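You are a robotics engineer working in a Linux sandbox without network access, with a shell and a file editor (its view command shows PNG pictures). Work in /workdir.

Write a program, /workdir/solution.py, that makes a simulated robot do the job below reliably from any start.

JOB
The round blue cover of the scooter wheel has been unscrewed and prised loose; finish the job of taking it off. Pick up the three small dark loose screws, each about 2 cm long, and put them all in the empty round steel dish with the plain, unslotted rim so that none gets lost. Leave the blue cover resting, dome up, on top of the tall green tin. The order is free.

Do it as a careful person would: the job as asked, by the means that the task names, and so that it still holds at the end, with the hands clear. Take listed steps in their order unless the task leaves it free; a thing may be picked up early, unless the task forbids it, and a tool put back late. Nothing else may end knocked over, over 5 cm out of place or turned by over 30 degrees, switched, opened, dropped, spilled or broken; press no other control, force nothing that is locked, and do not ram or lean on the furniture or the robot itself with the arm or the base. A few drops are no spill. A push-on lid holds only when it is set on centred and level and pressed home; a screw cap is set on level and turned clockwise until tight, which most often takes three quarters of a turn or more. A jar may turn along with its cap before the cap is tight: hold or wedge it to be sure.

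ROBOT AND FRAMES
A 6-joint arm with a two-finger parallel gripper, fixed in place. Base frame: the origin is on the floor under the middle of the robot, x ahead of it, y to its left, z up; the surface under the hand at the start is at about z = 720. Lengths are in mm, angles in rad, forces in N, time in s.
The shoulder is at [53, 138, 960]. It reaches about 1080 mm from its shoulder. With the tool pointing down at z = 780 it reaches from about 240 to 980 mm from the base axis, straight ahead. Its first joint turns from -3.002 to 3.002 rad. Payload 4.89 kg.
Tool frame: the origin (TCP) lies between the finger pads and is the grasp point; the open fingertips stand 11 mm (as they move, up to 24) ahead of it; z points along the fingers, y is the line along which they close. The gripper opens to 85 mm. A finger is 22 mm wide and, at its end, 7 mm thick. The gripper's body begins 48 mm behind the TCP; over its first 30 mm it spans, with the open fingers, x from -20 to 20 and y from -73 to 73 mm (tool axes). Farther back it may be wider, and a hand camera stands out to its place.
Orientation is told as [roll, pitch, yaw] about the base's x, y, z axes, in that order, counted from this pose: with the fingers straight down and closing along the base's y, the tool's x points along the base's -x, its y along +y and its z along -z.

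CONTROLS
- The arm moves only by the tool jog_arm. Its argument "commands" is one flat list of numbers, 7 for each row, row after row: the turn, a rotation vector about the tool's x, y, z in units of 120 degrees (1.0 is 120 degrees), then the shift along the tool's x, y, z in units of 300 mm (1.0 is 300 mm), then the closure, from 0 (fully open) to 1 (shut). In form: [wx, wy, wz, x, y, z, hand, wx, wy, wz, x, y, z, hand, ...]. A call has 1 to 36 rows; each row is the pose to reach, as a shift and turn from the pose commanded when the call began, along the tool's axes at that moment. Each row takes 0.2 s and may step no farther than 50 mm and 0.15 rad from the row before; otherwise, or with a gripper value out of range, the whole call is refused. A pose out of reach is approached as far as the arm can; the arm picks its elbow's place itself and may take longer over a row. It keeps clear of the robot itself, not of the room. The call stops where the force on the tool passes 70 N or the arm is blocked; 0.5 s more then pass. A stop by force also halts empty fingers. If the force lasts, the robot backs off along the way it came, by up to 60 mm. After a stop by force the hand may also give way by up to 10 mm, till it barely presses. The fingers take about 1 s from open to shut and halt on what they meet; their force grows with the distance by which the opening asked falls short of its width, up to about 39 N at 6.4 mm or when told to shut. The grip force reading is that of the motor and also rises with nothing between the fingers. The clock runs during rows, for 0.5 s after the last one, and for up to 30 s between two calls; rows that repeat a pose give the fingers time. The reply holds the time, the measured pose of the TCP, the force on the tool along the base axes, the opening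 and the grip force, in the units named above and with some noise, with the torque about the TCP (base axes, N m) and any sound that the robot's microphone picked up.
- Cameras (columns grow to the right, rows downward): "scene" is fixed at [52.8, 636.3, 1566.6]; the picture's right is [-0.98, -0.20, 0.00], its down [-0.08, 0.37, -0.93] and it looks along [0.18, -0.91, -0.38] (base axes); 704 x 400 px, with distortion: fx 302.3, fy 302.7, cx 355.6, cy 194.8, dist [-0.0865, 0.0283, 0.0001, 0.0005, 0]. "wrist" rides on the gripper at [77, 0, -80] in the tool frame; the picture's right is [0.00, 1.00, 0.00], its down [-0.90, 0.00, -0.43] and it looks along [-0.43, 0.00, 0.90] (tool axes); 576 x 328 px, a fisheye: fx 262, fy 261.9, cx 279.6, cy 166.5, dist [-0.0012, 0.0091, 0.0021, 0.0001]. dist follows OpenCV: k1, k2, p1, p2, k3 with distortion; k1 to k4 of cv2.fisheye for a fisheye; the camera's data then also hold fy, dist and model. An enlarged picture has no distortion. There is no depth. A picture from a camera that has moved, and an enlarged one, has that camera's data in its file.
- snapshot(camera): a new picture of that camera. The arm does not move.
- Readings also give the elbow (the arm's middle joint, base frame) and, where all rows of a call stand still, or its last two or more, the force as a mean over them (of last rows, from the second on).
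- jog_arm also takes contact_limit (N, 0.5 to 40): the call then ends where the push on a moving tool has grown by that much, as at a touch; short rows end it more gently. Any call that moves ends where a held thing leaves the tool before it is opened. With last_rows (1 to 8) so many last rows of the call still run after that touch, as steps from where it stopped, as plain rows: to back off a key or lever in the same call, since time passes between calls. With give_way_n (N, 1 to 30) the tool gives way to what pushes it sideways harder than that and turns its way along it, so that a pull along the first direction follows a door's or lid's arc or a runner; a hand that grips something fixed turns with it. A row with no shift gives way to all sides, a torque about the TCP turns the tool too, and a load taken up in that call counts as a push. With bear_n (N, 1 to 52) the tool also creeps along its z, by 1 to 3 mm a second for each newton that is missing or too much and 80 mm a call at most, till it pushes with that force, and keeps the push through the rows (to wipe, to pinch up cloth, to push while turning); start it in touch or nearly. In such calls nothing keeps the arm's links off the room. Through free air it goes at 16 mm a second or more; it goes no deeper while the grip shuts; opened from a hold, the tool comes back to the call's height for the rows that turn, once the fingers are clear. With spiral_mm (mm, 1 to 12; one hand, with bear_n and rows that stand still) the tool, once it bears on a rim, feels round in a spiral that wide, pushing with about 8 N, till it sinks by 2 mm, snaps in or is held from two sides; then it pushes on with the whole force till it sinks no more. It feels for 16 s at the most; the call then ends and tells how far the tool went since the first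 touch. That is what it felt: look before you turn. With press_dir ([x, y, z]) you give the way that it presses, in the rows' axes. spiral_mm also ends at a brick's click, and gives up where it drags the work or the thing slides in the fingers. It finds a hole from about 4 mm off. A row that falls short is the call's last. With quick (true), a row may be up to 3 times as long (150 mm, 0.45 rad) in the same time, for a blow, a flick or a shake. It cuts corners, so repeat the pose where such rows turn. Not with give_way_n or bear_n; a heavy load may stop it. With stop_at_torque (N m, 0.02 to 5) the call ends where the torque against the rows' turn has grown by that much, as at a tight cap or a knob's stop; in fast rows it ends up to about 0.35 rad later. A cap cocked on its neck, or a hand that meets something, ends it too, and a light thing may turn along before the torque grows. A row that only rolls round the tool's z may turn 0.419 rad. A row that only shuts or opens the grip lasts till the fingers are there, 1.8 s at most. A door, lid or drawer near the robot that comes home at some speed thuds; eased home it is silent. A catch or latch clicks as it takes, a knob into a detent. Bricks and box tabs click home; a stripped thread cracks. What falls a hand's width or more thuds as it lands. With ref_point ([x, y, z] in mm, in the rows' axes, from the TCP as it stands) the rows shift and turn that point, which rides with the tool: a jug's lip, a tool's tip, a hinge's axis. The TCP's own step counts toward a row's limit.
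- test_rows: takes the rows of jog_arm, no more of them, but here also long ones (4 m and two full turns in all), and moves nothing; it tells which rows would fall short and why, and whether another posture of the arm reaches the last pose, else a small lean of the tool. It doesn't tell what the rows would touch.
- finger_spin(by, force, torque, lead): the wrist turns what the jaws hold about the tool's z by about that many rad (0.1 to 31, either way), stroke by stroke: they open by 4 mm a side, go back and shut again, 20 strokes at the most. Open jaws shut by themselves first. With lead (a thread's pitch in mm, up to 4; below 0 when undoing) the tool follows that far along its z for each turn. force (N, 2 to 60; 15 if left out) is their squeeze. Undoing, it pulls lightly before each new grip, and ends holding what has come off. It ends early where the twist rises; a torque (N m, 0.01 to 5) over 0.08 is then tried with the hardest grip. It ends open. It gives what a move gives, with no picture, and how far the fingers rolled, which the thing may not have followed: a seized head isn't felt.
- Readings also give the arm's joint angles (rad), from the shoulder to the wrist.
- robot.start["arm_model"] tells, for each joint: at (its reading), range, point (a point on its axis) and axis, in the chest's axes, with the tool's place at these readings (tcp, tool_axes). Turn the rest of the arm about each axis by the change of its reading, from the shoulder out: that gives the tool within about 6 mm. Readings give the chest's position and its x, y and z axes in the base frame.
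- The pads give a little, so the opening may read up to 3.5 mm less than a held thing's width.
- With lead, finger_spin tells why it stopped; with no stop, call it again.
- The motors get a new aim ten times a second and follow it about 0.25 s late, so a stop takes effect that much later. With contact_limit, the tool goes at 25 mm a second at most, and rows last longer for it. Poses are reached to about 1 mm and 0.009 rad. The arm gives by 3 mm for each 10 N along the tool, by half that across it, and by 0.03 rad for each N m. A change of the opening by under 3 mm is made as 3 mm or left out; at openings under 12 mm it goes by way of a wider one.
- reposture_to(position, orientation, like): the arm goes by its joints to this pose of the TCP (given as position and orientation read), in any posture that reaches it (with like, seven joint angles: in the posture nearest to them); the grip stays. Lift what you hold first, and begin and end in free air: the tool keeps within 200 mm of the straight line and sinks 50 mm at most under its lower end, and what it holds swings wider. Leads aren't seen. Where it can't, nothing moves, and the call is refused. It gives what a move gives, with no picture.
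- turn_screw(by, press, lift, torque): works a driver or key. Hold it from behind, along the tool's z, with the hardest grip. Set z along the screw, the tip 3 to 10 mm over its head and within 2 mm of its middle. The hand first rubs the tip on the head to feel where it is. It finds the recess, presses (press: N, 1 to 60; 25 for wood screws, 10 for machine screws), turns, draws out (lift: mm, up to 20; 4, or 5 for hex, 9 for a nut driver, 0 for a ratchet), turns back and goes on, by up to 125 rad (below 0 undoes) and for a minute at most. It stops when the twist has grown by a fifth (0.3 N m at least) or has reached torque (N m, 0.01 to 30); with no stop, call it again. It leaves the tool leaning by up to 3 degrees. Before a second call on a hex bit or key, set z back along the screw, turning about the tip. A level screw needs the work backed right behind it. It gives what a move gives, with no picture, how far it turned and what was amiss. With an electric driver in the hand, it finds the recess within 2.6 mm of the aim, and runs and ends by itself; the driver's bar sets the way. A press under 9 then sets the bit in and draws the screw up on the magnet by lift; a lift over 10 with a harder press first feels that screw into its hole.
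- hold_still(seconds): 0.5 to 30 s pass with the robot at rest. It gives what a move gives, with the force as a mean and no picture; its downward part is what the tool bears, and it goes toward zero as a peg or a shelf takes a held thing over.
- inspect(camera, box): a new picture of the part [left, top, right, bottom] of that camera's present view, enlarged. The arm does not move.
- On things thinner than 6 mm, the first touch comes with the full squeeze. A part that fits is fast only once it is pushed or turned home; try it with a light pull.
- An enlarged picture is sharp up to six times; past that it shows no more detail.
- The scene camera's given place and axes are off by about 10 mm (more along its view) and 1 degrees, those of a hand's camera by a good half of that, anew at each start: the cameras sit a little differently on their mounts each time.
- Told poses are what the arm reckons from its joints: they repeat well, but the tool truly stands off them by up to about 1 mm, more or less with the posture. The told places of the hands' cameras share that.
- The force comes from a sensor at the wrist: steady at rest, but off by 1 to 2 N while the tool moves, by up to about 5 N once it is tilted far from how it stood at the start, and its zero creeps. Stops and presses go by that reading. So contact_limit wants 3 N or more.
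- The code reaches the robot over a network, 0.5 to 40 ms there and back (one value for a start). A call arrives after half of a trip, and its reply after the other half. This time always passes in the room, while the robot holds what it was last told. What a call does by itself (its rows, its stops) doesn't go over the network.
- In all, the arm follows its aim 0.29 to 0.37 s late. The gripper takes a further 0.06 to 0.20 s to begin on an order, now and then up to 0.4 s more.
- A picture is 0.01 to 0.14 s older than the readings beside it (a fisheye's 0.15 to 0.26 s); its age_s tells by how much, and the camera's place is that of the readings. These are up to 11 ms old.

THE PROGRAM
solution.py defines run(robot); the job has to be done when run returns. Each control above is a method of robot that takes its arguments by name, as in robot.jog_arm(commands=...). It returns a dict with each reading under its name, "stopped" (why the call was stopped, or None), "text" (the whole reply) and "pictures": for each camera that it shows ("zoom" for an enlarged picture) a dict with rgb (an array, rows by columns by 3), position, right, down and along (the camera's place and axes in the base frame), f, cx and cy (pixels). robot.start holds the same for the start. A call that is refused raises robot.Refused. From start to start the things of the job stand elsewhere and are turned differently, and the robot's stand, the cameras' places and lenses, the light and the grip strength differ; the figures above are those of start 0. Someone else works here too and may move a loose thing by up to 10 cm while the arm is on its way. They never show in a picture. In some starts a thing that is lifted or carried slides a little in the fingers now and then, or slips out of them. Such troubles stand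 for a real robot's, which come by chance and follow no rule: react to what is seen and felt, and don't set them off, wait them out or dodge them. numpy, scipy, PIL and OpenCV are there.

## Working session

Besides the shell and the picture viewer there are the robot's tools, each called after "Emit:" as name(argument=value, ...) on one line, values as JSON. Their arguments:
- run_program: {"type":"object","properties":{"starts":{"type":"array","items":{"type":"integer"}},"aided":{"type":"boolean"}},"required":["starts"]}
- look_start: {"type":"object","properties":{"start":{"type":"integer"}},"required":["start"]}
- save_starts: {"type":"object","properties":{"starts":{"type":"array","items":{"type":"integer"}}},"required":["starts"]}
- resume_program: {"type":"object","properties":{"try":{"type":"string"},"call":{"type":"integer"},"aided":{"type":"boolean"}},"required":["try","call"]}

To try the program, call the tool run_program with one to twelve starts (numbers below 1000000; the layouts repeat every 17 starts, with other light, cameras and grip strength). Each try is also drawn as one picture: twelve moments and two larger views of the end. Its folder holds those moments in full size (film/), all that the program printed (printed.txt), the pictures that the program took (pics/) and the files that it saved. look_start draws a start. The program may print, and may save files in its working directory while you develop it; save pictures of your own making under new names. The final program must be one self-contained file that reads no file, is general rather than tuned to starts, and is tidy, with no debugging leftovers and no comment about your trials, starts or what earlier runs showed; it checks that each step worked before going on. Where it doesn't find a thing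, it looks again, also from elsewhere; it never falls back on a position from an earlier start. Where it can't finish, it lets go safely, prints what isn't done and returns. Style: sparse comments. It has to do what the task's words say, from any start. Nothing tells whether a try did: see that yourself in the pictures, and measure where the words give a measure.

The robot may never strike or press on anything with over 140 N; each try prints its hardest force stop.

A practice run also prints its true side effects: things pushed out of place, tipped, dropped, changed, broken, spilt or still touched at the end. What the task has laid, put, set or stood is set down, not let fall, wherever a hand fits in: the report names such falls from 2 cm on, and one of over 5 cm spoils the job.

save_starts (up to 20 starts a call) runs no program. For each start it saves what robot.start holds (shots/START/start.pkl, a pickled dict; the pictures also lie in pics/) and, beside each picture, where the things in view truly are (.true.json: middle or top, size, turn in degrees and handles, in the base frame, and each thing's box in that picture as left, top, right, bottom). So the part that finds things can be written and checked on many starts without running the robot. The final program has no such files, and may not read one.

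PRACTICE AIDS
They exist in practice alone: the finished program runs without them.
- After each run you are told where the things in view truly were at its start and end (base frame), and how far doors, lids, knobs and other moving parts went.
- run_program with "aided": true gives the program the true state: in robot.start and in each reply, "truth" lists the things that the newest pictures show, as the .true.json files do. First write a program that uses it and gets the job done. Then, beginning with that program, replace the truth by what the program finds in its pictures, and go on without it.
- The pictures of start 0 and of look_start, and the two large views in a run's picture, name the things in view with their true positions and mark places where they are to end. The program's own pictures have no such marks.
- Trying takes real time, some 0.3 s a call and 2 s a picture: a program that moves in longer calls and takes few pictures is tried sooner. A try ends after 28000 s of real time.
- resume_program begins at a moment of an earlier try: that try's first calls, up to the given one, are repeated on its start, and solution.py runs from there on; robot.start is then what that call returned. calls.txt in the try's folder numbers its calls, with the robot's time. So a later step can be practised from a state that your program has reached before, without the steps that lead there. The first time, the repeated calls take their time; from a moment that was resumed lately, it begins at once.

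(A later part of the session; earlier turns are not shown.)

```bash
cd /workdir && ls && cmp solution.py final_v2.py && wc -l solution.py && cat final.sh && grep -n "leans" core.py job.py
```

```text
build.sh
cache
core.py
core_v1.py
core_v3.py
core_v4.py
core_v5.py
core_v6.py
dev.py
exp1.py
exp2.py
exp3.py
exp4.py
final.sh
final_v1.py
final_v2.py
foot.py
foot_drop.py
foot_near.py
job.py
job_v1.py
job_v3.py
job_v4.py
job_v5.py
job_v6.py
lib0.py
mont.py
off.py
pics
pics.py
rp.py
runs
shots
show.py
solution.py
start0
summ.py
t1.py
t10.py
t11.py
t12.py
t13.py
t14.py
t15.py
t16.py
t17.py
t18.py
t19.py
t2.py
t20.py
t21.py
t22.py
t23.py
t24.py
t25.py
t26.py
t27.py
t28.py
t29.py
t3.py
t30.py
t31.py
t32.py
t33.py
t34.py
t4.py
t5.py
t6.py
t7.py
t8.py
t9.py
v
vis.py
1422 solution.py
cat core.py job.py | grep -v 'note(' > solution.py && python3 -c "import solution" && awk 'length > 120 {print FILENAME": "FNR": "length}' solution.py
job.py:243:        leans = list(itertools.product((0.06, 0.12, 0.24, 0.38, 0.55, 0.72, 0.9), np.arange(12) * np.pi / 6))
job.py:245:        for (yaw, cost), (lean, way) in itertools.product(yaws, [(0.0, 0.0)] + leans):
```

```bash
cd /workdir && sed -n 1,480p solution.py
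```

```text
"""Put the three cover screws into the steel dish and rest the wheel cover on the green tin."""
import itertools

import cv2
import numpy as np
from scipy import ndimage, optimize
from scipy.spatial import cKDTree
from scipy.spatial.transform import Rotation as Rot

UP = np.array([0.0, 0.0, 1.0])
DOWN = np.diag([-1.0, 1.0, -1.0])
FULL_GAP = 85.0
BENCH_HEIGHT = 720.0
SCREW_COUNT = 3
SURE_SCORE, LIKELY_SCORE = 0.58, 0.47
HOVER = 55.0
LINK_RADIUS = 62.0
DISH_SHIFT = 40.0

# Round things as (radius, height) profiles, in mm.
DISH = ((75.0, 42.0), (63.5, 14.0))
COVER = ((134.5, 0.0), (133.5, 2.0), (64.0, 17.3), (40.0, 20.0), (5.0, 21.5))
TIN = ((74.7, 0.0), (74.7, 178.0))
HEAD = ((5.9, 15.8), (6.0, 17.4), (5.2, 18.8), (3.0, 19.9))
SHANK = ((2.6, 0.0), (2.9, 0.7), (2.9, 15.8))
WHEEL = ((0, 88), (30, 79), (67, 67), (79, 53), (117, 53), (125, 75), (132, 88), (155, 92), (172, 94), (187, 91),
         (198, 85), (210, 71), (217, 47), (208, 18))
WHEEL_RADIUS, WHEEL_HEIGHT = 217.0, 94.0

# The cover is pinched at this radius and height, with the fingers sloped like its flange.
PINCH_RADIUS, PINCH_HEIGHT, FLANGE_SLOPE = 112.0, 3.8, 0.07
PINCH_GAP, RELEASE_GAP, RIM_APPROACH = 20.0, 32.0, 64.0
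SEAT_DEPTH = 7.0
# High enough for a cover that sags in the fingers to clear the tin.
CARRY_HEIGHT = 90.0

# Viewpoints over the bench: TCP, then yaw, pitch and roll of the hand.
SURVEY = (
    ((620, 0, 1100), (1.1, 0.0, 0.0)),
    ((620, 0, 1100), (0.0, 0.3, 0.0)),
    ((620, 0, 1100), (-1.1, 0.0, 0.0)),
    ((600, -250, 1100), (-0.3, 0.1, -0.4)),
    ((520, -560, 1110), (-0.5, 0.0, 0.0)),
    ((560, -280, 1110), (0.0, 0.0, 0.0)),
    ((720, -120, 1080), (0.0, -0.2, 0.35)),
    ((740, 130, 1100), (0.0, -0.2, -0.3)),
    ((780, 30, 1060), (0.0, -0.25, 0.0)),
)
# Stands for close views: the swing round the place and the hand's lean.
FRONT_STANDS = ((-0.7, 0.15), (0.7, 0.15))
TOP_STANDS = ((1.4, 0.0), (0.0, -0.35), (-1.4, 0.0))
WORK_LOW, WORK_HIGH = (380.0, -950.0), (1130.0, 450.0)
TURNING_PLACES = ((520, -50, 1120), (560, -200, 1150))
SIDE_POSTURE = (-0.4, 0.4, 0.0, 2.3, 1.2, -2.0, 1.5)


class Trouble(Exception):
    """A step did not work."""


# ---------------------------------------------------------------- geometry

def unit(v):
    return v / np.linalg.norm(v, axis=-1, keepdims=True)


def turn(rotvec):
    return Rot.from_rotvec(rotvec).as_matrix()


def toward(heading):
    return np.array([np.cos(heading), np.sin(heading), 0.0])


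def outward(point):
    return toward(np.arctan2(point[1], point[0]))


def apart(a, b):
    return float(np.hypot(a[0] - b[0], a[1] - b[1]))


def ranges(points, centre):
    return np.hypot(points[..., 0] - centre[0], points[..., 1] - centre[1])


def hand_down(yaw=0.0, lean=0.0, way=UP):
    """Fingers down, turned by yaw, their tips then leaned toward a level direction."""
    return turn(lean * np.cross(way, UP)) @ turn(yaw * UP) @ DOWN


def hand_level(heading, normal=UP):
    """Fingers toward the heading, sloped to pinch the flange of a cover with this normal."""
    inward = unit(np.cross(toward(heading - np.pi / 2), -normal))
    z = inward * np.cos(FLANGE_SLOPE) + normal * np.sin(FLANGE_SLOPE)
    x = unit(np.cross(z, normal))
    return np.column_stack([x, np.cross(z, x), z])


def frame_on(axis):
    a = unit(np.cross(axis, np.eye(3)[np.argmin(abs(axis))]))
    return a, np.cross(axis, a)


def solid(profile, base, axis=UP, n=48):
    """Points on a body of revolution."""
    a, b = frame_on(axis)
    t = np.arange(n) * 2 * np.pi / n
    ring = np.cos(t)[:, None] * a + np.sin(t)[:, None] * b
    return np.concatenate([base + r * ring + h * axis for r, h in profile])


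def densely(profile, step):
    """The profile with points about a step apart."""
    corners = np.array(profile, float)
    return np.vstack([np.linspace(a, b, int(np.linalg.norm(b - a) / step) + 2) for a, b in zip(corners, corners[1:])])


def plane_grid(low, high, step, z=0.0):
    x, y = np.meshgrid(np.arange(low[0], high[0], step), np.arange(low[1], high[1], step), indexing='ij')
    return np.stack([x, y, np.full_like(x, z)], -1)


def finger_reach(gap):
    """How far the fingertips stand ahead of the TCP at this opening."""
    return 24.0 - 13.0 * (max(gap, 0.0) / FULL_GAP) ** 2.5


def fingertips(gap):
    """Corners of the fingertips in the tool frame."""
    return np.array(list(itertools.product((-11, 11), (-gap / 2 - 7, gap / 2 + 7), [finger_reach(gap)])))


def hand_spheres(gap):
    """The gripper, camera and wrist as rows of (x, y, z, radius) in the tool frame."""
    half, tip = gap / 2, finger_reach(gap)
    finger = [(x, half + r - 0.5, tip - z, r) for x in (-7.5, 0, 7.5) for z, r in ((4, 4), (12, 4), (22, 6), (32, 6))]
    finger += [(0, half + 12, tip - 47, 14), (0, half + 18, tip - 66, 18), (0, half / 2 + 28, -68, 22)]
    body = [(0, 0, z, 43) for z in range(-95, -300, -35)] + [(77, 0, -86, 26), (50, 0, -105, 25)]
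    return np.array(finger + [(x, -y, z, r) for x, y, z, r in finger] + body, float)


def between(start, end, n):
    """n poses on the straight way from one pose to another, the first left out."""
    (p, R), (q, S) = start, end
    w = Rot.from_matrix(R.T @ S).as_rotvec()
    return [(p + (q - p) * t, R @ turn(w * t)) for t in np.arange(1, n + 1) / n]


# ---------------------------------------------------------------- pictures

class View:
    """A picture of the hand camera with its projection, corrected for the mount's error."""

    def __init__(self, pic, tcp, tool, gap, mount):
        self.pic, self.tcp, self.tool, self.gap = pic, tcp, tool, gap
        self.rgb = np.ascontiguousarray(pic['rgb'])
        self.h, self.w = self.rgb.shape[:2]
        self.f = np.array([pic['f'], pic.get('fy', pic['f'])], float)
        self.c = np.array([pic['cx'], pic['cy']], float) - 0.5
        self.fisheye = pic.get('model') == 'fisheye'
        self.k = np.array(pic.get('dist', np.zeros(4)), float)
        self.set_mount(mount)
        self.clear = self._clear_pixels()

    def set_mount(self, mount):
        told = np.column_stack([self.pic['right'], self.pic['down'], self.pic['along']])
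        self.axes = turn(self.tool @ mount[3:]) @ told
        self.pos = self.pic['position'] + self.tool @ mount[:3]

    def _clear_pixels(self):
        """Mask of what is neither gripper nor the lens's dark border."""
        mask = np.ones((self.h, self.w), np.uint8)
        half, tip = self.gap / 2, finger_reach(self.gap)
        boxes = (((-13, 13), (half - 1.5, half + 10), (tip - 42, tip + 2)),
                 ((-14, 14), (half - 1.5, half + 17), (tip - 50, tip - 22)),
                 ((-20, 20), (half - 6, half + 31), (tip - 70, tip - 46)),
                 ((-20, 20), (0, 70), (-75, -50)))
        for side, box in itertools.product((-1, 1), boxes):
            grid = np.array(list(itertools.product(*[np.linspace(*span, 4) for span in box])))
            uv = self.project(self.tcp + grid * [1, side, 1] @ self.tool.T)
            cv2.fillConvexPoly(mask, cv2.convexHull(np.int32(np.clip(uv, -2e4, 2e4))), 0)
        if self.fisheye:
            v, u = np.mgrid[:self.h, :self.w]
            mask[np.hypot(u - self.c[0], v - self.c[1]) > 0.485 * self.w] = 0
        mask[[0, -1]] = mask[:, [0, -1]] = 0
        return mask

    def _radius(self, t):
        k, t2 = self.k, t * t
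        return t * (1 + t2 * (k[0] + t2 * (k[1] + t2 * (k[2] + t2 * k[3]))))

    def project(self, points):
        d = (points - self.pos) @ self.axes
        if self.fisheye:
            r = np.hypot(d[..., 0], d[..., 1]) + 1e-9
            scale = self._radius(np.minimum(np.arctan2(r, d[..., 2]), 1.7)) / r
        else:
            scale = 1 / np.maximum(d[..., 2], 1e-3)
        return d[..., :2] * scale[..., None] * self.f + self.c

    def local_rays(self, uv):
        m = (uv - self.c) / self.f
        if not self.fisheye:
            return unit(np.concatenate([m, np.ones_like(m[..., :1])], -1))
        r = np.linalg.norm(m, axis=-1, keepdims=True) + 1e-9
        t = r.copy()
        for _ in range(5):
            t += r - self._radius(t)
        return np.concatenate([m / r * np.sin(t), np.cos(t)], -1)

    def shows(self, point):
        return bool(sample(self.clear, self.project(point)[None, None])[0, 0])


def sample(image, uv):
    uv = np.float32(uv)
    return cv2.remap(image, uv[..., 0], uv[..., 1], cv2.INTER_LINEAR)


def smooth(image, sigma):
    return cv2.GaussianBlur(np.float32(image), (0, 0), sigma)


def square(n):
    return np.ones((n, n), np.uint8)


def edge_field(image, blur, soft):
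    """Edges as doubled-angle vectors whose length saturates at 1, whatever the lighting."""
    log = smooth(np.log(image + 10.0), blur)
    gx, gy = (cv2.Sobel(log, cv2.CV_32F, *d, scale=0.125) for d in ((1, 0), (0, 1)))
    gx, gy = (np.dstack([g.mean(-1), 3 * (g[..., 0] - g[..., 2])]) for g in (gx, gy))
    energy = (gx * gx + gy * gy).sum(-1) + soft ** 2
    return np.dstack([(gx * gx - gy * gy).sum(-1) / energy, 2 * (gx * gy).sum(-1) / energy])


# ---------------------------------------------------------------- the room

def meet(a, da, b, db):
    """Nearest approach of ray pairs: point, angular miss, both ranges, sine of the parallax."""
    n, d = np.cross(da, db), b - a
    s = np.linalg.norm(n, axis=1) + 1e-9
    ta, tb = np.sum(np.cross(d, db) * n, 1) / s ** 2, np.sum(np.cross(d, da) * n, 1) / s ** 2
    return a + da * ta[:, None], np.sum(d * n, 1) / s / (np.hypot(ta, tb) + 1e-9), ta, tb, s


def calibrate(views):
    """The error of the camera's mount and a cloud of points, from features shared by the views."""
    sift = cv2.SIFT_create(2000, contrastThreshold=0.02, enable_precise_upscale=True)
    features = []
    for view in views:
        big = cv2.resize(view.rgb, None, fx=2, fy=2, interpolation=cv2.INTER_CUBIC)
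        grey = cv2.createCLAHE(2.0, (8, 5)).apply(cv2.cvtColor(big, cv2.COLOR_RGB2GRAY))
        keys, desc = sift.detectAndCompute(grey, cv2.resize(view.clear, None, fx=2, fy=2))
        if len(keys) > 20:
            uv = np.array([k.pt for k in keys]) / 2 - 0.25
            features.append((view, view.local_rays(uv), np.sqrt(desc / desc.sum(1, keepdims=True))))
    pairs = []
    for (a, ra, da), (b, rb, db) in itertools.combinations(features, 2):
        likeness = da @ db.T
        second, first = (1 - np.partition(likeness, -2, axis=1)[:, -2:]).T
        unique = first < 0.64 * second
        ra, rb = ra[unique], rb[likeness.argmax(1)[unique]]
        _, miss, ta, tb, s = meet(a.pos, ra @ a.axes.T, b.pos, rb @ b.axes.T)
        ok = (abs(miss) < 0.06) & (np.minimum(ta, tb) > 150) & (np.maximum(ta, tb) < 800) & (s > 0.1)
        pairs.append((a, ra[ok], b, rb[ok]))
    if sum(len(pair[1]) for pair in pairs) < 200:
        raise Trouble('the pictures share too few features')
    scale = np.array([1, 1, 1, 0.002, 0.002, 0.002])

    def triangulate(x):
        for view in views:
            view.set_mount(x * scale)
        met = [meet(a.pos, ra @ a.axes.T, b.pos, rb @ b.axes.T) for a, ra, b, rb in pairs]
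        return np.concatenate([m[0] for m in met]), 1000 * np.concatenate([m[1] for m in met])

    x = np.zeros(6)
    for spread in (12, 4, 1.5):
        x = optimize.least_squares(lambda x: triangulate(x)[1], x, loss='cauchy', f_scale=spread).x
    points, miss = triangulate(x)
    points = points[abs(miss) < 3]
    return x * scale, points[cKDTree(points).query(points, 4)[0][:, -1] < 22]


def likeness_at(views, grid, heights):
    """For each height, how alike the views look at the places of the grid."""
    images = [np.dstack([smooth(np.log(view.rgb + 12.0), 1.0), np.float32(view.clear)]) for view in views]
    likeness = []
    for height in heights:
        level = grid + height * UP
        total = squares = weight = weights = 0.0
        for view, image in zip(views, images):
            flat = sample(image, view.project(level))
            w = (flat[..., 3] > 0.99) * np.float32(np.clip(unit(view.pos - level)[..., 2] - 0.35, 0, 1))
            detail = flat[..., :3] - smooth(flat[..., :3], 2.3)
            detail *= (w / np.sqrt(smooth((detail ** 2).sum(-1), 1.4) + 2e-4))[..., None]
            total, squares = total + detail, squares + (detail ** 2).sum(-1)
            weight, weights = weight + w, weights + w * w
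        likeness.append(smooth(((total ** 2).sum(-1) - squares) / (weight ** 2 - weights + 0.3), 1.8))
    return np.array(likeness)


def find_surfaces(views, wheel):
    """Points on top of things, and points on the largest level surface well above the bench."""
    grid, heights = plane_grid(WORK_LOW, WORK_HIGH, 4.5), wheel[2] + np.arange(0, 290, 6.5)
    likeness = likeness_at(views, grid, heights)
    best, sure = likeness.argmax(0), likeness.max(0) > 0.3
    tops = (grid + heights[best][..., None] * UP)[sure]
    raised = sure & (heights[best] > wheel[2] + 60) & (ranges(grid, wheel) > WHEEL_RADIUS + 55)
    index = np.argmax(np.bincount(best[raised], minlength=1))
    parts = ndimage.label(ndimage.binary_opening(raised & (abs(best - index) <= 1), square(3)))[0]
    board = (parts > 0) & (np.bincount(parts.ravel())[parts] > 150)
    if not board.any():
        raise Trouble('the raised board is not in sight')
    steps = np.linspace(-6, 6, 7)
    sharpness = likeness_at(views, grid, heights[index] + steps)[:, board & (best == index)].mean(1)
    a, b, _ = np.polyfit(steps, sharpness, 2)
    return tops, fill_board(views, grid[board] + (heights[index] + np.clip(-b / (2 * a), -6, 6)) * UP)


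def fill_board(views, patches):
    """Points all over the board that the patches lie on, out to the edge where its light top ends."""
    low, high = patches.min(0), patches.max(0)
    y = np.arange(low[1], high[1] + 4, 4.5)
    slants = np.arange(-0.12, 0.12, 0.006)[:, None] * (y - y.mean())
    x = (low[0] + np.arange(-60.0, 30.0)[:, None, None] + slants).reshape(-1, len(y))
    edges, contrast = np.stack(np.broadcast_arrays(x, y, low[2]), -1), 0.0
    for view in views:
        log = np.log(view.rgb.mean(-1, dtype=np.float32) + 10)
        inner, outer = (view.project(edges + (d, 0, 0)) for d in (2.5, -2.5))
        contrast += (np.tanh(4 * (sample(log, inner) - sample(log, outer))) * sample(view.clear, inner)).sum(1)
    return np.concatenate([edges[contrast.argmax()] + (d, 0, 0) for d in np.arange(0, high[0] - low[0], 4.5)])


def commonest_level(z):
    counts, edges = np.histogram(z, np.arange(z.min() - 5, z.max() + 6))
    level = edges[ndimage.gaussian_filter1d(counts * 1.0, 1.5).argmax()]
    for _ in range(6):
        level = np.median(z[abs(z - level) < 6])
    return float(level)


def find_wheel(cloud, table):
    """Middle of the wheel that lies on the bench."""
    high = cloud[(cloud[:, 2] > table + 40) & (cloud[:, 2] < table + WHEEL_HEIGHT + 8)]
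    section = cKDTree(densely(WHEEL, 0.5))

    def misfit(xy):
        off = section.query(np.column_stack([ranges(high, xy), high[:, 2] - table]), distance_upper_bound=20)[0]
        return -np.sum(1 / (1 + (off / 4) ** 2))

    xy = min(plane_grid(WORK_LOW, WORK_HIGH, 15.0)[..., :2].reshape(-1, 2), key=misfit)
    return np.r_[optimize.minimize(misfit, xy, method='Nelder-Mead').x, table]


class Room:
    """The levels of the bench and of the raised board, and what stands in the way."""

    def __init__(self, views, cloud):
        low = abs(cloud[:, 2] - BENCH_HEIGHT) < 40
        if low.sum() < 30:
            raise Trouble('the bench is not in sight')
        self.table = commonest_level(cloud[low, 2])
        self.wheel = find_wheel(cloud, self.table)
        tops, board = find_surfaces(views, self.wheel)
        self.board = float(board[0, 2])
        self.edge = board[:, 0].min()
        bench = cloud[(abs(cloud[:, 2] - self.table) < 4) & (cloud[:, 0] < self.edge - 40)]
        self.surfaces = {self.table: bench, self.board: board}
        self.front = np.percentile(bench[:, 0], 0.5) - 10

        # Matches by likeness alone count only next to matched features.
        tops = tops[cKDTree(cloud[abs(cloud[:, 2] - self.board) > 30]).query(tops)[0] < 35]
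        # What lies beyond the surveyed area counts as tall.
        unseen = plane_grid((WORK_LOW[0], WORK_HIGH[1] - 70), np.add(WORK_HIGH, 250), 20.0, self.table + 280)
        things = np.vstack([cloud, tops, board, board - 10 * UP, board - 20 * UP, unseen.reshape(-1, 3)])
        self.things = things[(things[:, 2] > self.table + 15) & (things[:, 0] > self.front)]
        self.forget(self.wheel, WHEEL_RADIUS + 25)
        self.tyre = solid(densely(WHEEL, 4.0), self.wheel, n=300)

    def forget(self, centre, radius):
        """Drop the points of a thing that has a model of its own."""
        self.things = self.things[ranges(self.things, centre) > radius]


class Obstacles:
    def __init__(self, *clouds):
        self.tree = cKDTree(np.vstack(clouds))

    def distance(self, centres, radii=0.0):
        return float((self.tree.query(centres, distance_upper_bound=120)[0] - radii).min())

    def clearance(self, poses, gap):
        spheres = hand_spheres(gap)
        return self.distance(np.array([p + spheres[:, :3] @ R.T for p, R in poses]), spheres[:, 3])


# ---------------------------------------------------------------- the dish, the cover and the tin

def find_dish(views, table, low, high, least=0.52):
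    """The foot of the round dish with a plain rim and a blank floor, or None."""
    step, pad = 2.0, 90
    v, u = np.mgrid[-42:43, -42:43] * step
    rho, phi = np.hypot(u, v), np.arctan2(v, u)
    total = weight = 0.0
    for view, (radius, height) in itertools.product(views, DISH):
        grid = plane_grid(np.subtract(low, pad), np.add(high, pad), step, table + height)
        uv = view.project(grid)
        flat = sample(smooth(view.rgb, max(0.5, 0.4 * step * view.f[0] / (view.pos[2] - table))), uv)
        steep = np.float32(np.clip(3 * unit(view.pos - grid)[..., 2] - 2, 0, 1))
        seen = cv2.erode(sample(view.clear, uv), square(5)) * steep
        edges = edge_field(flat, 0.7, 0.03) * seen[..., None]
        ring = np.exp(-0.5 * ((rho - radius) / 1.6) ** 2)
        kernel = ring = ring / ring.sum()
        if (radius, height) == DISH[1]:
            inside = (rho > 15) & (rho < radius - 9)
            kernel = ring - inside / inside.sum()
        for i, wave in enumerate((np.cos, np.sin)):
            total = total + cv2.filter2D(edges[..., i], -1, kernel * wave(2 * phi))
        weight = weight + cv2.filter2D(seen, -1, ring)
    score = total / np.maximum(weight, min(0.3 * weight.max() + 0.7, 2.5))
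    best = np.unravel_index(score.argmax(), score.shape)
    return np.r_[grid[best][:2], table] if score[best] > least else None


def colour_strength(view, colour):
    """Positive where the picture shows the colour, crossing zero halfway up a blurred edge."""
    r, g, b = cv2.split(smooth(view.rgb, 0.8))
    if colour == 'blue':
        chroma, least = b - (r + 2 * g) / 3, 0.2 * b + 7
    else:
        chroma, least = np.minimum(g - r, 4 * (g - b)) - 2 * np.maximum(r - b, 0), 0.13 * g + 2.5
    return chroma - np.maximum(least, 0.45 * cv2.dilate(chroma, square(5)))


def outlines(view, colour):
    """For each large patch of the colour, the rays along the unhidden part of its outline."""
    free = view.clear.copy()
    if colour == 'green':
        free[ndimage.binary_dilation(colour_strength(view, 'blue') > 0, iterations=3)] = 0
    free = cv2.erode(free, square(5))
    mask = np.uint8(cv2.resize(colour_strength(view, colour), None, fx=3, fy=3) > 0)
    mask = cv2.morphologyEx(cv2.morphologyEx(mask, cv2.MORPH_OPEN, square(5)), cv2.MORPH_CLOSE, square(13))
    found = []
    for contour in cv2.findContours(mask, cv2.RETR_EXTERNAL, cv2.CHAIN_APPROX_NONE)[0]:
        if cv2.contourArea(contour) > 9 * 500:
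            uv = (contour[::8, 0] + 0.5) / 3 - 0.5
            uv = uv[free[tuple(np.int32(np.round(uv)).T[::-1])] > 0]
            if len(uv) > 30:
                found.append((view, view.local_rays(uv) @ view.axes.T))
    return found


def outline_error(view, rays, points):
    """How far (mm) each ray passes outside the convex outline of the points."""
    d = points - view.pos
    along = unit(unit(d).mean(0))
    across = np.column_stack(frame_on(along))
    flat = d @ across / np.maximum(d @ along, 1.0)[:, None]
    hull = flat[cv2.convexHull(np.float32(flat), returnPoints=False)[:, 0]]
    normal = unit((np.roll(hull, -1, 0) - hull) @ [[0, -1], [1, 0]])
    cos = np.maximum(rays @ along, 0.1)
    beyond = (rays @ across / cos[:, None]) @ normal.T - np.sum(normal * hull, 1)
    return max(np.linalg.norm(d.mean(0)), 200.0) * cos * beyond.max(1)


def fit_outlines(patches, model, x, spreads=(20, 5, 1.2), prior=0.01):
    """Parameters that lay the model's silhouette on the patches, starting from x."""
    first = np.array(x, float)

    def errors(step):
        points = model(first + step)
        return np.concatenate([outline_error(*patch, points) for patch in patches] + [step * prior])

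    step = np.zeros(len(first))
    for spread in spreads:
        step = optimize.least_squares(errors, step, loss='cauchy', f_scale=spread, max_nfev=25).x
    return first + step
```

```bash
cd /workdir && sed -n 480,930p solution.py
```

```text
def find_by_outline(views, colour, model, height, placed, expected):
    """The model's parameters that most of the coloured outlines agree on, or None.

    Fits start from the expected parameters and from placed(point), for each patch's point at the height.
    """
    patches = [patch for view in views for patch in outlines(view, colour)]

    def agreeing(x, tolerance):
        points = model(x)
        return [p for p in patches if np.percentile(abs(outline_error(*p, points)), 35) < tolerance]

    def support(x):
        return sum(np.sum(abs(outline_error(*p, model(x))) < 2.5) for p in agreeing(x, 3.5))

    def refine(x):
        for tolerance in (25, 6):
            x = fit_outlines(agreeing(x, tolerance), model, x)
        return x

    fits = [] if expected is None else [refine(expected)]
    for view, rays in sorted(patches, key=lambda p: -len(p[1]))[:6]:
        ray = unit(rays.mean(0))
        explained = any(np.median(abs(outline_error(view, rays, model(x)))) < 3.5 for x in fits)
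        if ray[2] < -0.12 and not explained:
            guess = placed(view.pos + ray * (height - view.pos[2]) / ray[2])
            fits.append(refine(fit_outlines([(view, rays)], model, guess, (20, 5), 0.1)))
    best = max(fits, key=support, default=None)
    if best is None or support(best) < 70 or len(agreeing(best, 3.5)) < min(2, len(views)):
        return None
    return best


class Cover:
    """The cover by the middle of its rim and its normal."""

    def __init__(self, centre, normal=UP):
        self.centre, self.normal = np.array(centre, float), unit(normal)
        self.tilt = float(np.arccos(min(self.normal[2], 1.0)))

    def silhouette(self):
        return solid(COVER, self.centre, self.normal)

    def points(self):
        return solid(densely(COVER, 10.0), self.centre, self.normal, 90)

    def pinch(self, heading):
        """The hand's pose that pinches the rim, pointing toward the heading."""
        R = hand_level(heading, self.normal)
        return self.centre - PINCH_RADIUS * np.cross(self.normal, R[:, 0]) + PINCH_HEIGHT * self.normal, R


def find_cover(views, height, expected=None):
    """The cover, looked for at about that height and round an expected middle, or None."""
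    def cover(x):
        return Cover(x[:3], np.r_[x[3:], 100.0])

    x = find_by_outline(views, 'blue', lambda x: cover(x).silhouette(), height, lambda point: np.r_[point, 0, 0],
                        None if expected is None else np.r_[expected, 0, 0])
    return None if x is None else cover(x)


def fit_held_cover(view, cover):
    """The cover, tipped about the fingers as the view shows it."""
    def tipped(angles):
        swing = turn(np.r_[angles, 0] / 100)
        return Cover(view.tcp + swing @ (cover.centre - view.tcp), swing @ cover.normal)

    patches = [p for p in outlines(view, 'blue') if np.median(abs(outline_error(*p, cover.silhouette()))) < 25]
    return tipped(fit_outlines(patches, lambda angles: tipped(angles).silhouette(), np.zeros(2), (6, 1.2), 0.3))


def find_tin(views, table, expected=None):
    """The foot of the upright green tin, or None."""
    xy = find_by_outline(views, 'green', lambda xy: solid(TIN, np.r_[xy, table]), table + TIN[1][1] / 2,
                         lambda point: point[:2], None if expected is None else expected[:2])
    return None if xy is None else np.r_[xy, table]


# ---------------------------------------------------------------- the screws

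class Screw:
    """A screw on a level surface, by its axis from tip to head: standing on either end, or lying."""

    def __init__(self, xy, level, axis, score=0.0):
        self.level, self.axis, self.score = level, axis, score
        self.standing = abs(axis[2]) > 0.9
        self.centre = np.array([xy[0], xy[1], level + (10.0 if self.standing else 4.6)])
        self.heading = np.arctan2(axis[1], axis[0])

    def points(self, part=HEAD + SHANK, n=8):
        return solid(part, self.centre - 10 * self.axis, self.axis, n)

    def grasp(self, R):
        """For the hand turned so: the TCP, the opening, and how far the pads overlap the screw's higher end."""
        end = self.centre + 7 * np.sign(self.axis[2]) * self.axis
        across = (self.points() - end) @ R[:, 1]
        middle, gap = end + R[:, 1] * (across.min() + across.max()) / 2, np.ptp(across) + 16
        lowest = (np.vstack([fingertips(12.0), fingertips(gap)]) @ R.T)[:, 2].min()
        z = self.level + (5.0 if self.standing else 0.7) - lowest
        x = np.linspace(-9, 9, 19)
        depth = (middle[2] - z - R[2, 0] * x) / R[2, 2]
        bite = np.minimum(finger_reach(12.0) - depth, 11 - abs(x))
        i = np.argmax(np.minimum(bite, 8) - 0.05 * abs(x))
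        return middle - R[:, 0] * x[i] - R[:, 2] * depth[i], float(gap), bite[i]

    def outline(self, view):
        """Pixels along the silhouette, and its normals there."""
        hulls = [cv2.convexHull(np.float32(view.project(self.points(part, 20))))[:, 0] for part in (HEAD, SHANK)]
        points, normals = [], []
        for hull, other, count in zip(hulls, hulls[::-1], (30, 32)):
            side = np.roll(hull, -1, 0) - hull
            length = np.linalg.norm(side, axis=1)
            ends = np.cumsum(length)
            at = (np.arange(count) + 0.5) / count * ends[-1]
            i = np.searchsorted(ends, at)
            p = hull[i] + side[i] * (1 - (ends[i] - at) / length[i])[:, None]
            edge = np.roll(other, -1, 0) - other
            outside = ((p[:, None] - other) * edge[:, ::-1] * [1, -1]).sum(-1).max(1) > 0
            points.append(p[outside])
            normals.append(unit(side[i][outside] @ [[0, -1], [1, 0]]))
        return np.concatenate(points), np.concatenate(normals)


def fit_screw(views, xy, level, reach, faint=False):
    """The screw within reach of xy whose silhouette lies best on the edges in the views.

    faint is for sharp views of a screw that may lie in shadow or be hidden from one side.
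    """
    soft, shading, slack = (0.018, 0.15, 4.0) if faint else (0.05, 0.3, 1.0)
    spot, half = np.array([xy[0], xy[1], level + 8.0]), 96
    v, u = np.mgrid[-half:half, -half:half]
    patches = []
    for view in views:
        if view.shows(spot) and np.linalg.norm(spot - view.pos) < 560:
            uv = view.project(spot)
            zoom = 3 / np.linalg.norm(view.project(spot + view.axes[:, 0]) - uv)
            where = np.dstack([u, v]) / zoom + uv
            patch = sample(smooth(view.rgb, max(0.3, 0.4 / zoom)), where)
            log, seen = np.log(patch.mean(-1) + 10), sample(view.clear, where)[..., None]
            fields = [np.dstack([edge_field(patch, s, soft / s), smooth(log, s)]) * seen for s in (2.2, 1.0)]
            patches.append((view, uv, zoom, fields))
    if not patches:
        return Screw(xy, level, UP)
    weights = np.minimum(np.arange(len(patches)) + 1, max(len(patches) - 1, 1) if faint else 1) ** 2

    def best_near(xy, axis, reach, step, fine):
        screw = Screw(xy, level, axis)
        shifts = plane_grid((-reach, -reach), (reach + step / 2,) * 2, step).reshape(-1, 3)
        scores = []
        for view, uv, zoom, fields in patches:
            points, normals = screw.outline(view)
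            moved = view.project(screw.centre + shifts) - view.project(screw.centre)
            at = (points - uv + moved[:, None]) * zoom + half
            edge, outer, inner = (sample(fields[fine], at + d * normals) for d in (0, 4, -4))
            nx, ny = normals.T
            aligned = edge[..., 0] * (nx * nx - ny * ny) + edge[..., 1] * 2 * nx * ny
            scores.append(np.mean((1 - shading) * aligned + shading * np.tanh(4 * (outer - inner)[..., 2]), 1))
        scores = np.average(np.sort(scores, 0), 0, weights)
        return Screw(screw.centre + shifts[scores.argmax()], level, axis, float(scores.max()))

    def best(screws):
        return max(screws, key=lambda screw: screw.score)

    def lying(heading):
        return unit(toward(heading) + 0.192 * UP)

    rough = best(best_near(xy, lying(heading), reach, 0.75, 0) for heading in np.arange(24) * np.pi / 12)
    starts = [(rough.centre, lying(rough.heading + d)) for d in np.linspace(-0.15, 0.15, 5)]
    starts += [(best_near(xy, axis, reach, 0.75, 0).centre, axis) for axis in (UP, -UP)]
    return best(best_near(centre, axis, slack, 0.2, 1) for centre, axis in starts)


def dark_spots(views, level, low, high):
    """Places on a level where the views agree on a screw-sized dark patch, those that stand alone first."""
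    ring = np.int32(np.round([16 * toward(a)[:2] for a in np.arange(12) * np.pi / 6]))
    maps = []
    for height in (5.0, 15.0):
        grid = plane_grid(np.subtract(low, 20), np.add(high, 20), 1.0, level + height)
        total = count = 0.0
        for view in views:
            uv = view.project(grid)
            log = smooth(np.log(sample(view.rgb, uv)[..., :2].mean(-1) + 10), 2.0)
            around = np.sort([np.roll(log, shift, (0, 1)) for shift in ring], 0)
            darker = np.array([around[:6].mean(0), around[4:10].mean(0)]) - log
            seen = cv2.erode(sample(view.clear, uv), square(15)) * (np.linalg.norm(grid - view.pos, axis=-1) < 560)
            total, count = total + seen * np.minimum(darker, 0.9), count + seen
        maps.append(total / np.maximum(count, min(2, len(views))))
    spots = []
    for darkness in np.max(maps, 0):
        blob = smooth(darkness, 2.0)
        peaks = np.argwhere(((blob > 0.1) & (blob == cv2.dilate(blob, square(13))))[20:-20, 20:-20]) + 20
        places = grid[tuple(peaks[np.argsort(-blob[tuple(peaks.T)])].T)][:, :2]
        spots += [xy for xy in places if not spots or ranges(np.array(spots), xy).min() > 8]
    return spots


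def find_screws(views, level, low, high, wanted, least, reach=6.0):
    """Screws on a level that score at least so much, at places that wanted() accepts, best first."""
    spots = [xy for xy in dark_spots(views, level, low, high) if wanted(xy)][:24]
    screws = []
    for screw in sorted((fit_screw(views, xy, level, reach) for xy in spots), key=lambda s: -s.score):
        if screw.score > least and all(apart(screw.centre, other.centre) > 13 for other in screws):
            screws.append(screw)
    return screws


def clutter_round(screw, views):
    """Points on what lies next to the screw: where no view shows the bare surface."""
    grid = plane_grid(screw.centre - 54, screw.centre + 54, 3.0, screw.level)
    ring = abs(ranges(grid, screw.centre) - 22) < 7
    layers = np.array([grid + height * UP for height in (0, 6, 13, 20)])
    shown, bare = np.zeros((2, *layers.shape[:3]), bool)
    for view in views:
        log = smooth(np.log(view.rgb + 12.0), 3.0)
        colour, seen = (np.array([sample(image, view.project(at)) for at in layers]) for image in (log, view.clear))
        off = colour - np.median(colour[0][ring], 0)
        shown |= seen > 0
        bare |= (seen > 0) & (abs(off).max(-1) + np.ptp(off, axis=-1) < 0.4)
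    points = layers[1:][np.logical_and.accumulate(shown & ~bare)[1:]]
    return points[ranges(points, screw.centre) > 14]


# ---------------------------------------------------------------- the arm

class Arm:
    def __init__(self, robot):
        self.robot = robot
        self.mount = np.zeros(6)
        self.asked_gap = FULL_GAP
        self._read(robot.start)
        self.view = View(robot.start['pictures']['wrist'], self.p, self.R, self.gap, self.mount)
        model = robot.start['arm_model']
        chest, axes = np.array(robot.start['chest position']), np.array(robot.start['chest axes'])
        self.zero = np.array(model['at'])
        self.lowest, self.highest = np.array(model['range']).T
        self.joints = np.flatnonzero(self.highest > self.lowest)
        self.pivots, self.axes = np.array(model['point']) @ axes + chest, np.array(model['axis']) @ axes
        self.tip = np.array(model['tcp']) @ axes + chest, (np.array(model['tool_axes']) @ axes).T

    def _read(self, reply):
        self.p = np.array(reply['position'], float)
        self.R = Rot.from_euler('xyz', reply['orientation']).as_matrix() @ DOWN
        self.q = np.array(reply['joint angles'], float)
        self.gap = reply['finger_gap']
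        self.stopped = reply['stopped']

    @property
    def pose(self):
        return self.p, self.R

    def holding(self):
        return self.asked_gap == 0 and self.gap > 2.5

    def _chain(self, q):
        """The joints' places and axes at these angles, and the tool's pose."""
        turned, shift, pivots, axes = np.eye(3), np.zeros(3), [], []
        steps = turn(self.axes * (q - self.zero)[:, None])
        for i in self.joints:
            pivots.append(turned @ self.pivots[i] + shift)
            axes.append(turned @ self.axes[i])
            turned = turned @ steps[i]
            shift = pivots[-1] - turned @ self.pivots[i]
        return np.array(pivots), np.array(axes), turned @ self.tip[0] + shift, turned @ self.tip[1]

    def links(self, q):
        """Points along the middle of the forearm and the wrist."""
        elbow, wrist, knuckle = self._chain(q)[0][2:5]
        return np.vstack([np.linspace(elbow, wrist, 10), np.linspace(wrist, knuckle, 4)])

    def solve(self, p, R, seed=None, margin=0.08):
        """Joint angles for a pose, near the seed and that far from the joints' ends, or None."""
        q = np.array(self.q if seed is None else seed, float)
        low, high = self.lowest + margin, self.highest - margin
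        low[3] = max(low[3], 0.3)
        for _ in range(40):
            pivots, axes, tcp, tool = self._chain(q)
            error = np.r_[p - tcp, 300 * Rot.from_matrix(R @ tool.T).as_rotvec()]
            if np.linalg.norm(error) < 0.5:
                return q
            J = np.vstack([np.cross(axes, tcp - pivots).T, 300 * axes.T])
            step = np.linalg.solve(J.T @ J + 50 * np.eye(len(self.joints)), J.T @ error)
            step *= min(1, 0.4 / abs(step).max())
            q[self.joints] = np.clip(q[self.joints] + step, low[self.joints], high[self.joints])
        return None

    def _rows(self, poses):
        closure = 1 - self.asked_gap / FULL_GAP
        return [float(v) for p, R in poses for v in
                (*Rot.from_matrix(self.R.T @ R).as_rotvec() / np.radians(120), *self.R.T @ (p - self.p) / 300, closure)]

    def follow(self, poses, step=40.0, touch=None):
        """Go through the poses and settle, or stop at a touch of so many N. True if the last was reached."""
        way = []
        for (p, R), (q, S) in zip([self.pose] + poses, poses):
            angle = Rot.from_matrix(R.T @ S).magnitude()
            way += between((p, R), (q, S), int(max(np.linalg.norm(q - p) / step, angle / (0.003 * max(step, 15)))) + 1)
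        way += poses[-1:] * 2
        extra = {} if touch is None else {'contact_limit': touch}
        for first in range(0, len(way), 36):
            part = way[first:first + 36]
            self._read(self.robot.jog_arm(commands=self._rows(part), **extra))
            if self.stopped or np.linalg.norm(self.p - part[-1][0]) > 8:
                return False
        return True

    def move(self, p, R=None, step=40.0, touch=None):
        return self.follow([(np.array(p, float), self.R if R is None else R)], step, touch)

    def can_pass(self, *poses):
        """Whether the arm can go through these poses without meeting itself or a joint's end."""
        way = [pose for a, b in zip((self.pose,) + poses, poses) for pose in between(a, b, 8)]
        try:
            return 'short' not in self.robot.test_rows(commands=self._rows(way))['text']
        except self.robot.Refused:
            return False

    def reposture(self, p, R, q):
        angles = Rot.from_matrix(R @ DOWN).as_euler('xyz')
        try:
            self._read(self.robot.reposture_to(position=p.tolist(), orientation=angles.tolist(), like=q.tolist()))
        except self.robot.Refused:
            return False
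        return np.linalg.norm(self.p - p) < 8

    def grip(self, gap):
        self.asked_gap = gap
        for _ in range(2):
            self._read(self.robot.jog_arm(commands=self._rows([self.pose])))
            if gap == 0 or abs(self.gap - gap) < 4:
                break

    def look(self):
        picture = self.robot.snapshot(camera='wrist')['pictures']['wrist']
        self.view = View(picture, self.p, self.R, self.gap, self.mount)
        return self.view

    def zoom(self, point, radius):
        """An enlarged view of a ball round the point."""
        view = self.view
        local = view.tcp + view.tool @ self.R.T @ (point - self.p)
        half = int(np.clip(view.f[0] * radius / np.linalg.norm(local - view.pos), 30, view.h // 2 - 1))
        u, v = np.int32(np.clip(view.project(local), half, np.array([view.w, view.h]) - half)).tolist()
        picture = self.robot.inspect(camera='wrist', box=[u - half, v - half, u + half, v + half])['pictures']['zoom']
        return View(picture, self.p, self.R, self.gap, self.mount)


# ---------------------------------------------------------------- the job

class Bench:
    """What is known of the workplace, and safe ways through it."""

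    def __init__(self, arm):
        self.arm = arm
        self.room = self.dish = self.cover = self.tin = None
        self.screws = []

    def survey(self):
        """Look over the bench, calibrate the hand camera and find the things of the job."""
        arm, views = self.arm, []
        arm.move([arm.p[0], arm.p[1], max(arm.p[2], 1100)], DOWN)
        for shift in ((0, 0, 0), (-35, 45, 0), (30, -50, 20)):
            for tcp, (yaw, pitch, roll) in SURVEY:
                arm.move(np.add(tcp, shift), turn(yaw * UP) @ Rot.from_euler('xy', [roll, pitch]).as_matrix() @ DOWN)
                views.append(arm.look())
            try:
                arm.mount, cloud = calibrate(views)
                room = self.room = Room(views, cloud)
                break
            except Trouble:
                continue
        else:
            raise Trouble('the bench could not be made out')
        self.dish = find_dish(views, room.table, WORK_LOW, WORK_HIGH)
        self.cover = find_cover(views, room.table + WHEEL_HEIGHT)
        self.tin = find_tin(views, room.table)
        for centre, radius in ((self.dish, 90), (self.tin, 100), (self.cover and self.cover.centre, 150)):
            if centre is not None:
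                room.forget(centre, radius)
        return views

    def obstacles(self, *more, over=0.0, cover=True, dish=True):
        clouds = [self.room.things[self.room.things[:, 2] > over], self.room.tyre, *more]
        if dish and self.dish is not None:
            clouds.append(solid(densely(DISH, 6.0), self.dish, n=120))
        if self.tin is not None:
            clouds.append(solid(densely(TIN + ((0, TIN[1][1]),), 10.0), self.tin))
        if cover and self.cover is not None:
            clouds.append(self.cover.points())
        return Obstacles(*clouds)

    def within_reach(self, p, R):
        """The point, drawn toward the robot as far as the arm needs."""
        pulled = (p - pull * outward(p) for pull in range(0, 300, 20))
        return next((q for q in pulled if self.arm.solve(q, R) is not None), p)

    def travel(self, p, R, *avoid):
        """Go to a pose, rising over what stands in between and feeling the way where it is tight. True on arrival."""
        arm, obstacles = self.arm, self.obstacles(*avoid, *[screw.points() for screw in self.screws])
        gap = max(arm.gap, arm.asked_gap)
        needed = min(24.0, obstacles.clearance([arm.pose, (p, R)], gap) - 1)
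        routes = []
        for rise in (None, 0, 40, 80, 130, 180):
            route = [(p, R)]
            if rise is not None:
                z = max(arm.p[2], p[2]) + rise
                route = [(self.within_reach(q - (z - q[2]) * S[:, 2], S), S) for q, S in (arm.pose, (p, R))] + route
            rooms = [obstacles.clearance(between(a, b, 25), gap) for a, b in zip([arm.pose] + route, route)]
            routes.append((min(*rooms, needed), route, rooms))
            if routes[-1][0] >= needed:
                break
        _, route, rooms = max(routes, key=lambda entry: entry[0])
        for (q, S), room in zip(route, rooms):
            if q is p or min(np.linalg.norm(q - arm.p), np.linalg.norm(q - p)) > 2:
                arrived = arm.move(q, S, touch=12.0 if room < 18 else None)
                if arm.stopped:
                    return False
        return arrived

    def aim_at(self, spot, distance, swing, lean):
        """Bring the camera about that far from the spot, facing it; swing walks round it."""
        arm, obstacles = self.arm, self.obstacles()
        eye, along = arm.view.tool.T @ (arm.view.pos - arm.view.tcp), arm.view.tool.T @ arm.view.axes[:, 2]
        heading = np.arctan2(spot[1], spot[0]) + swing
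        options = itertools.product((0.0, 0.2, -0.2, 0.4, 0.6), (0, 50, 100, 170, 250))
        for more, farther in sorted(options, key=lambda option: 300 * abs(option[0]) + option[1]):
            R = hand_down(heading, lean + more, toward(heading))
            p = spot - R @ (eye + along * (distance + farther))
            if obstacles.clearance([(p, R)], arm.asked_gap) > 55 and arm.solve(p, R) is not None:
                return self.travel(p, R)
        return False

    def views_of(self, spot, distance, stands):
        return [self.arm.look() for stand in stands if self.aim_at(spot, distance, *stand)]

    def spots(self, near=None):
        """Places to look at that cover the bench, beginning with a likely one."""
        spots = plane_grid((560, -780), (900, 300), 250.0, self.room.table).reshape(-1, 3)
        spots = sorted(spots, key=lambda spot: apart(spot, self.arm.p if near is None else near))
        return spots if near is None else [np.r_[near[:2], self.room.table]] + spots


class ScrewTask:
    """Put the loose screws into the dish."""

    def __init__(self, bench):
        self.bench, self.arm, self.room = bench, bench.arm, bench.room
        self.in_dish, self.doubtful, self.misses, self.leads = [], [], [], []
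        self.carried = self.stored = 0
        self.dish_shifted = False
```

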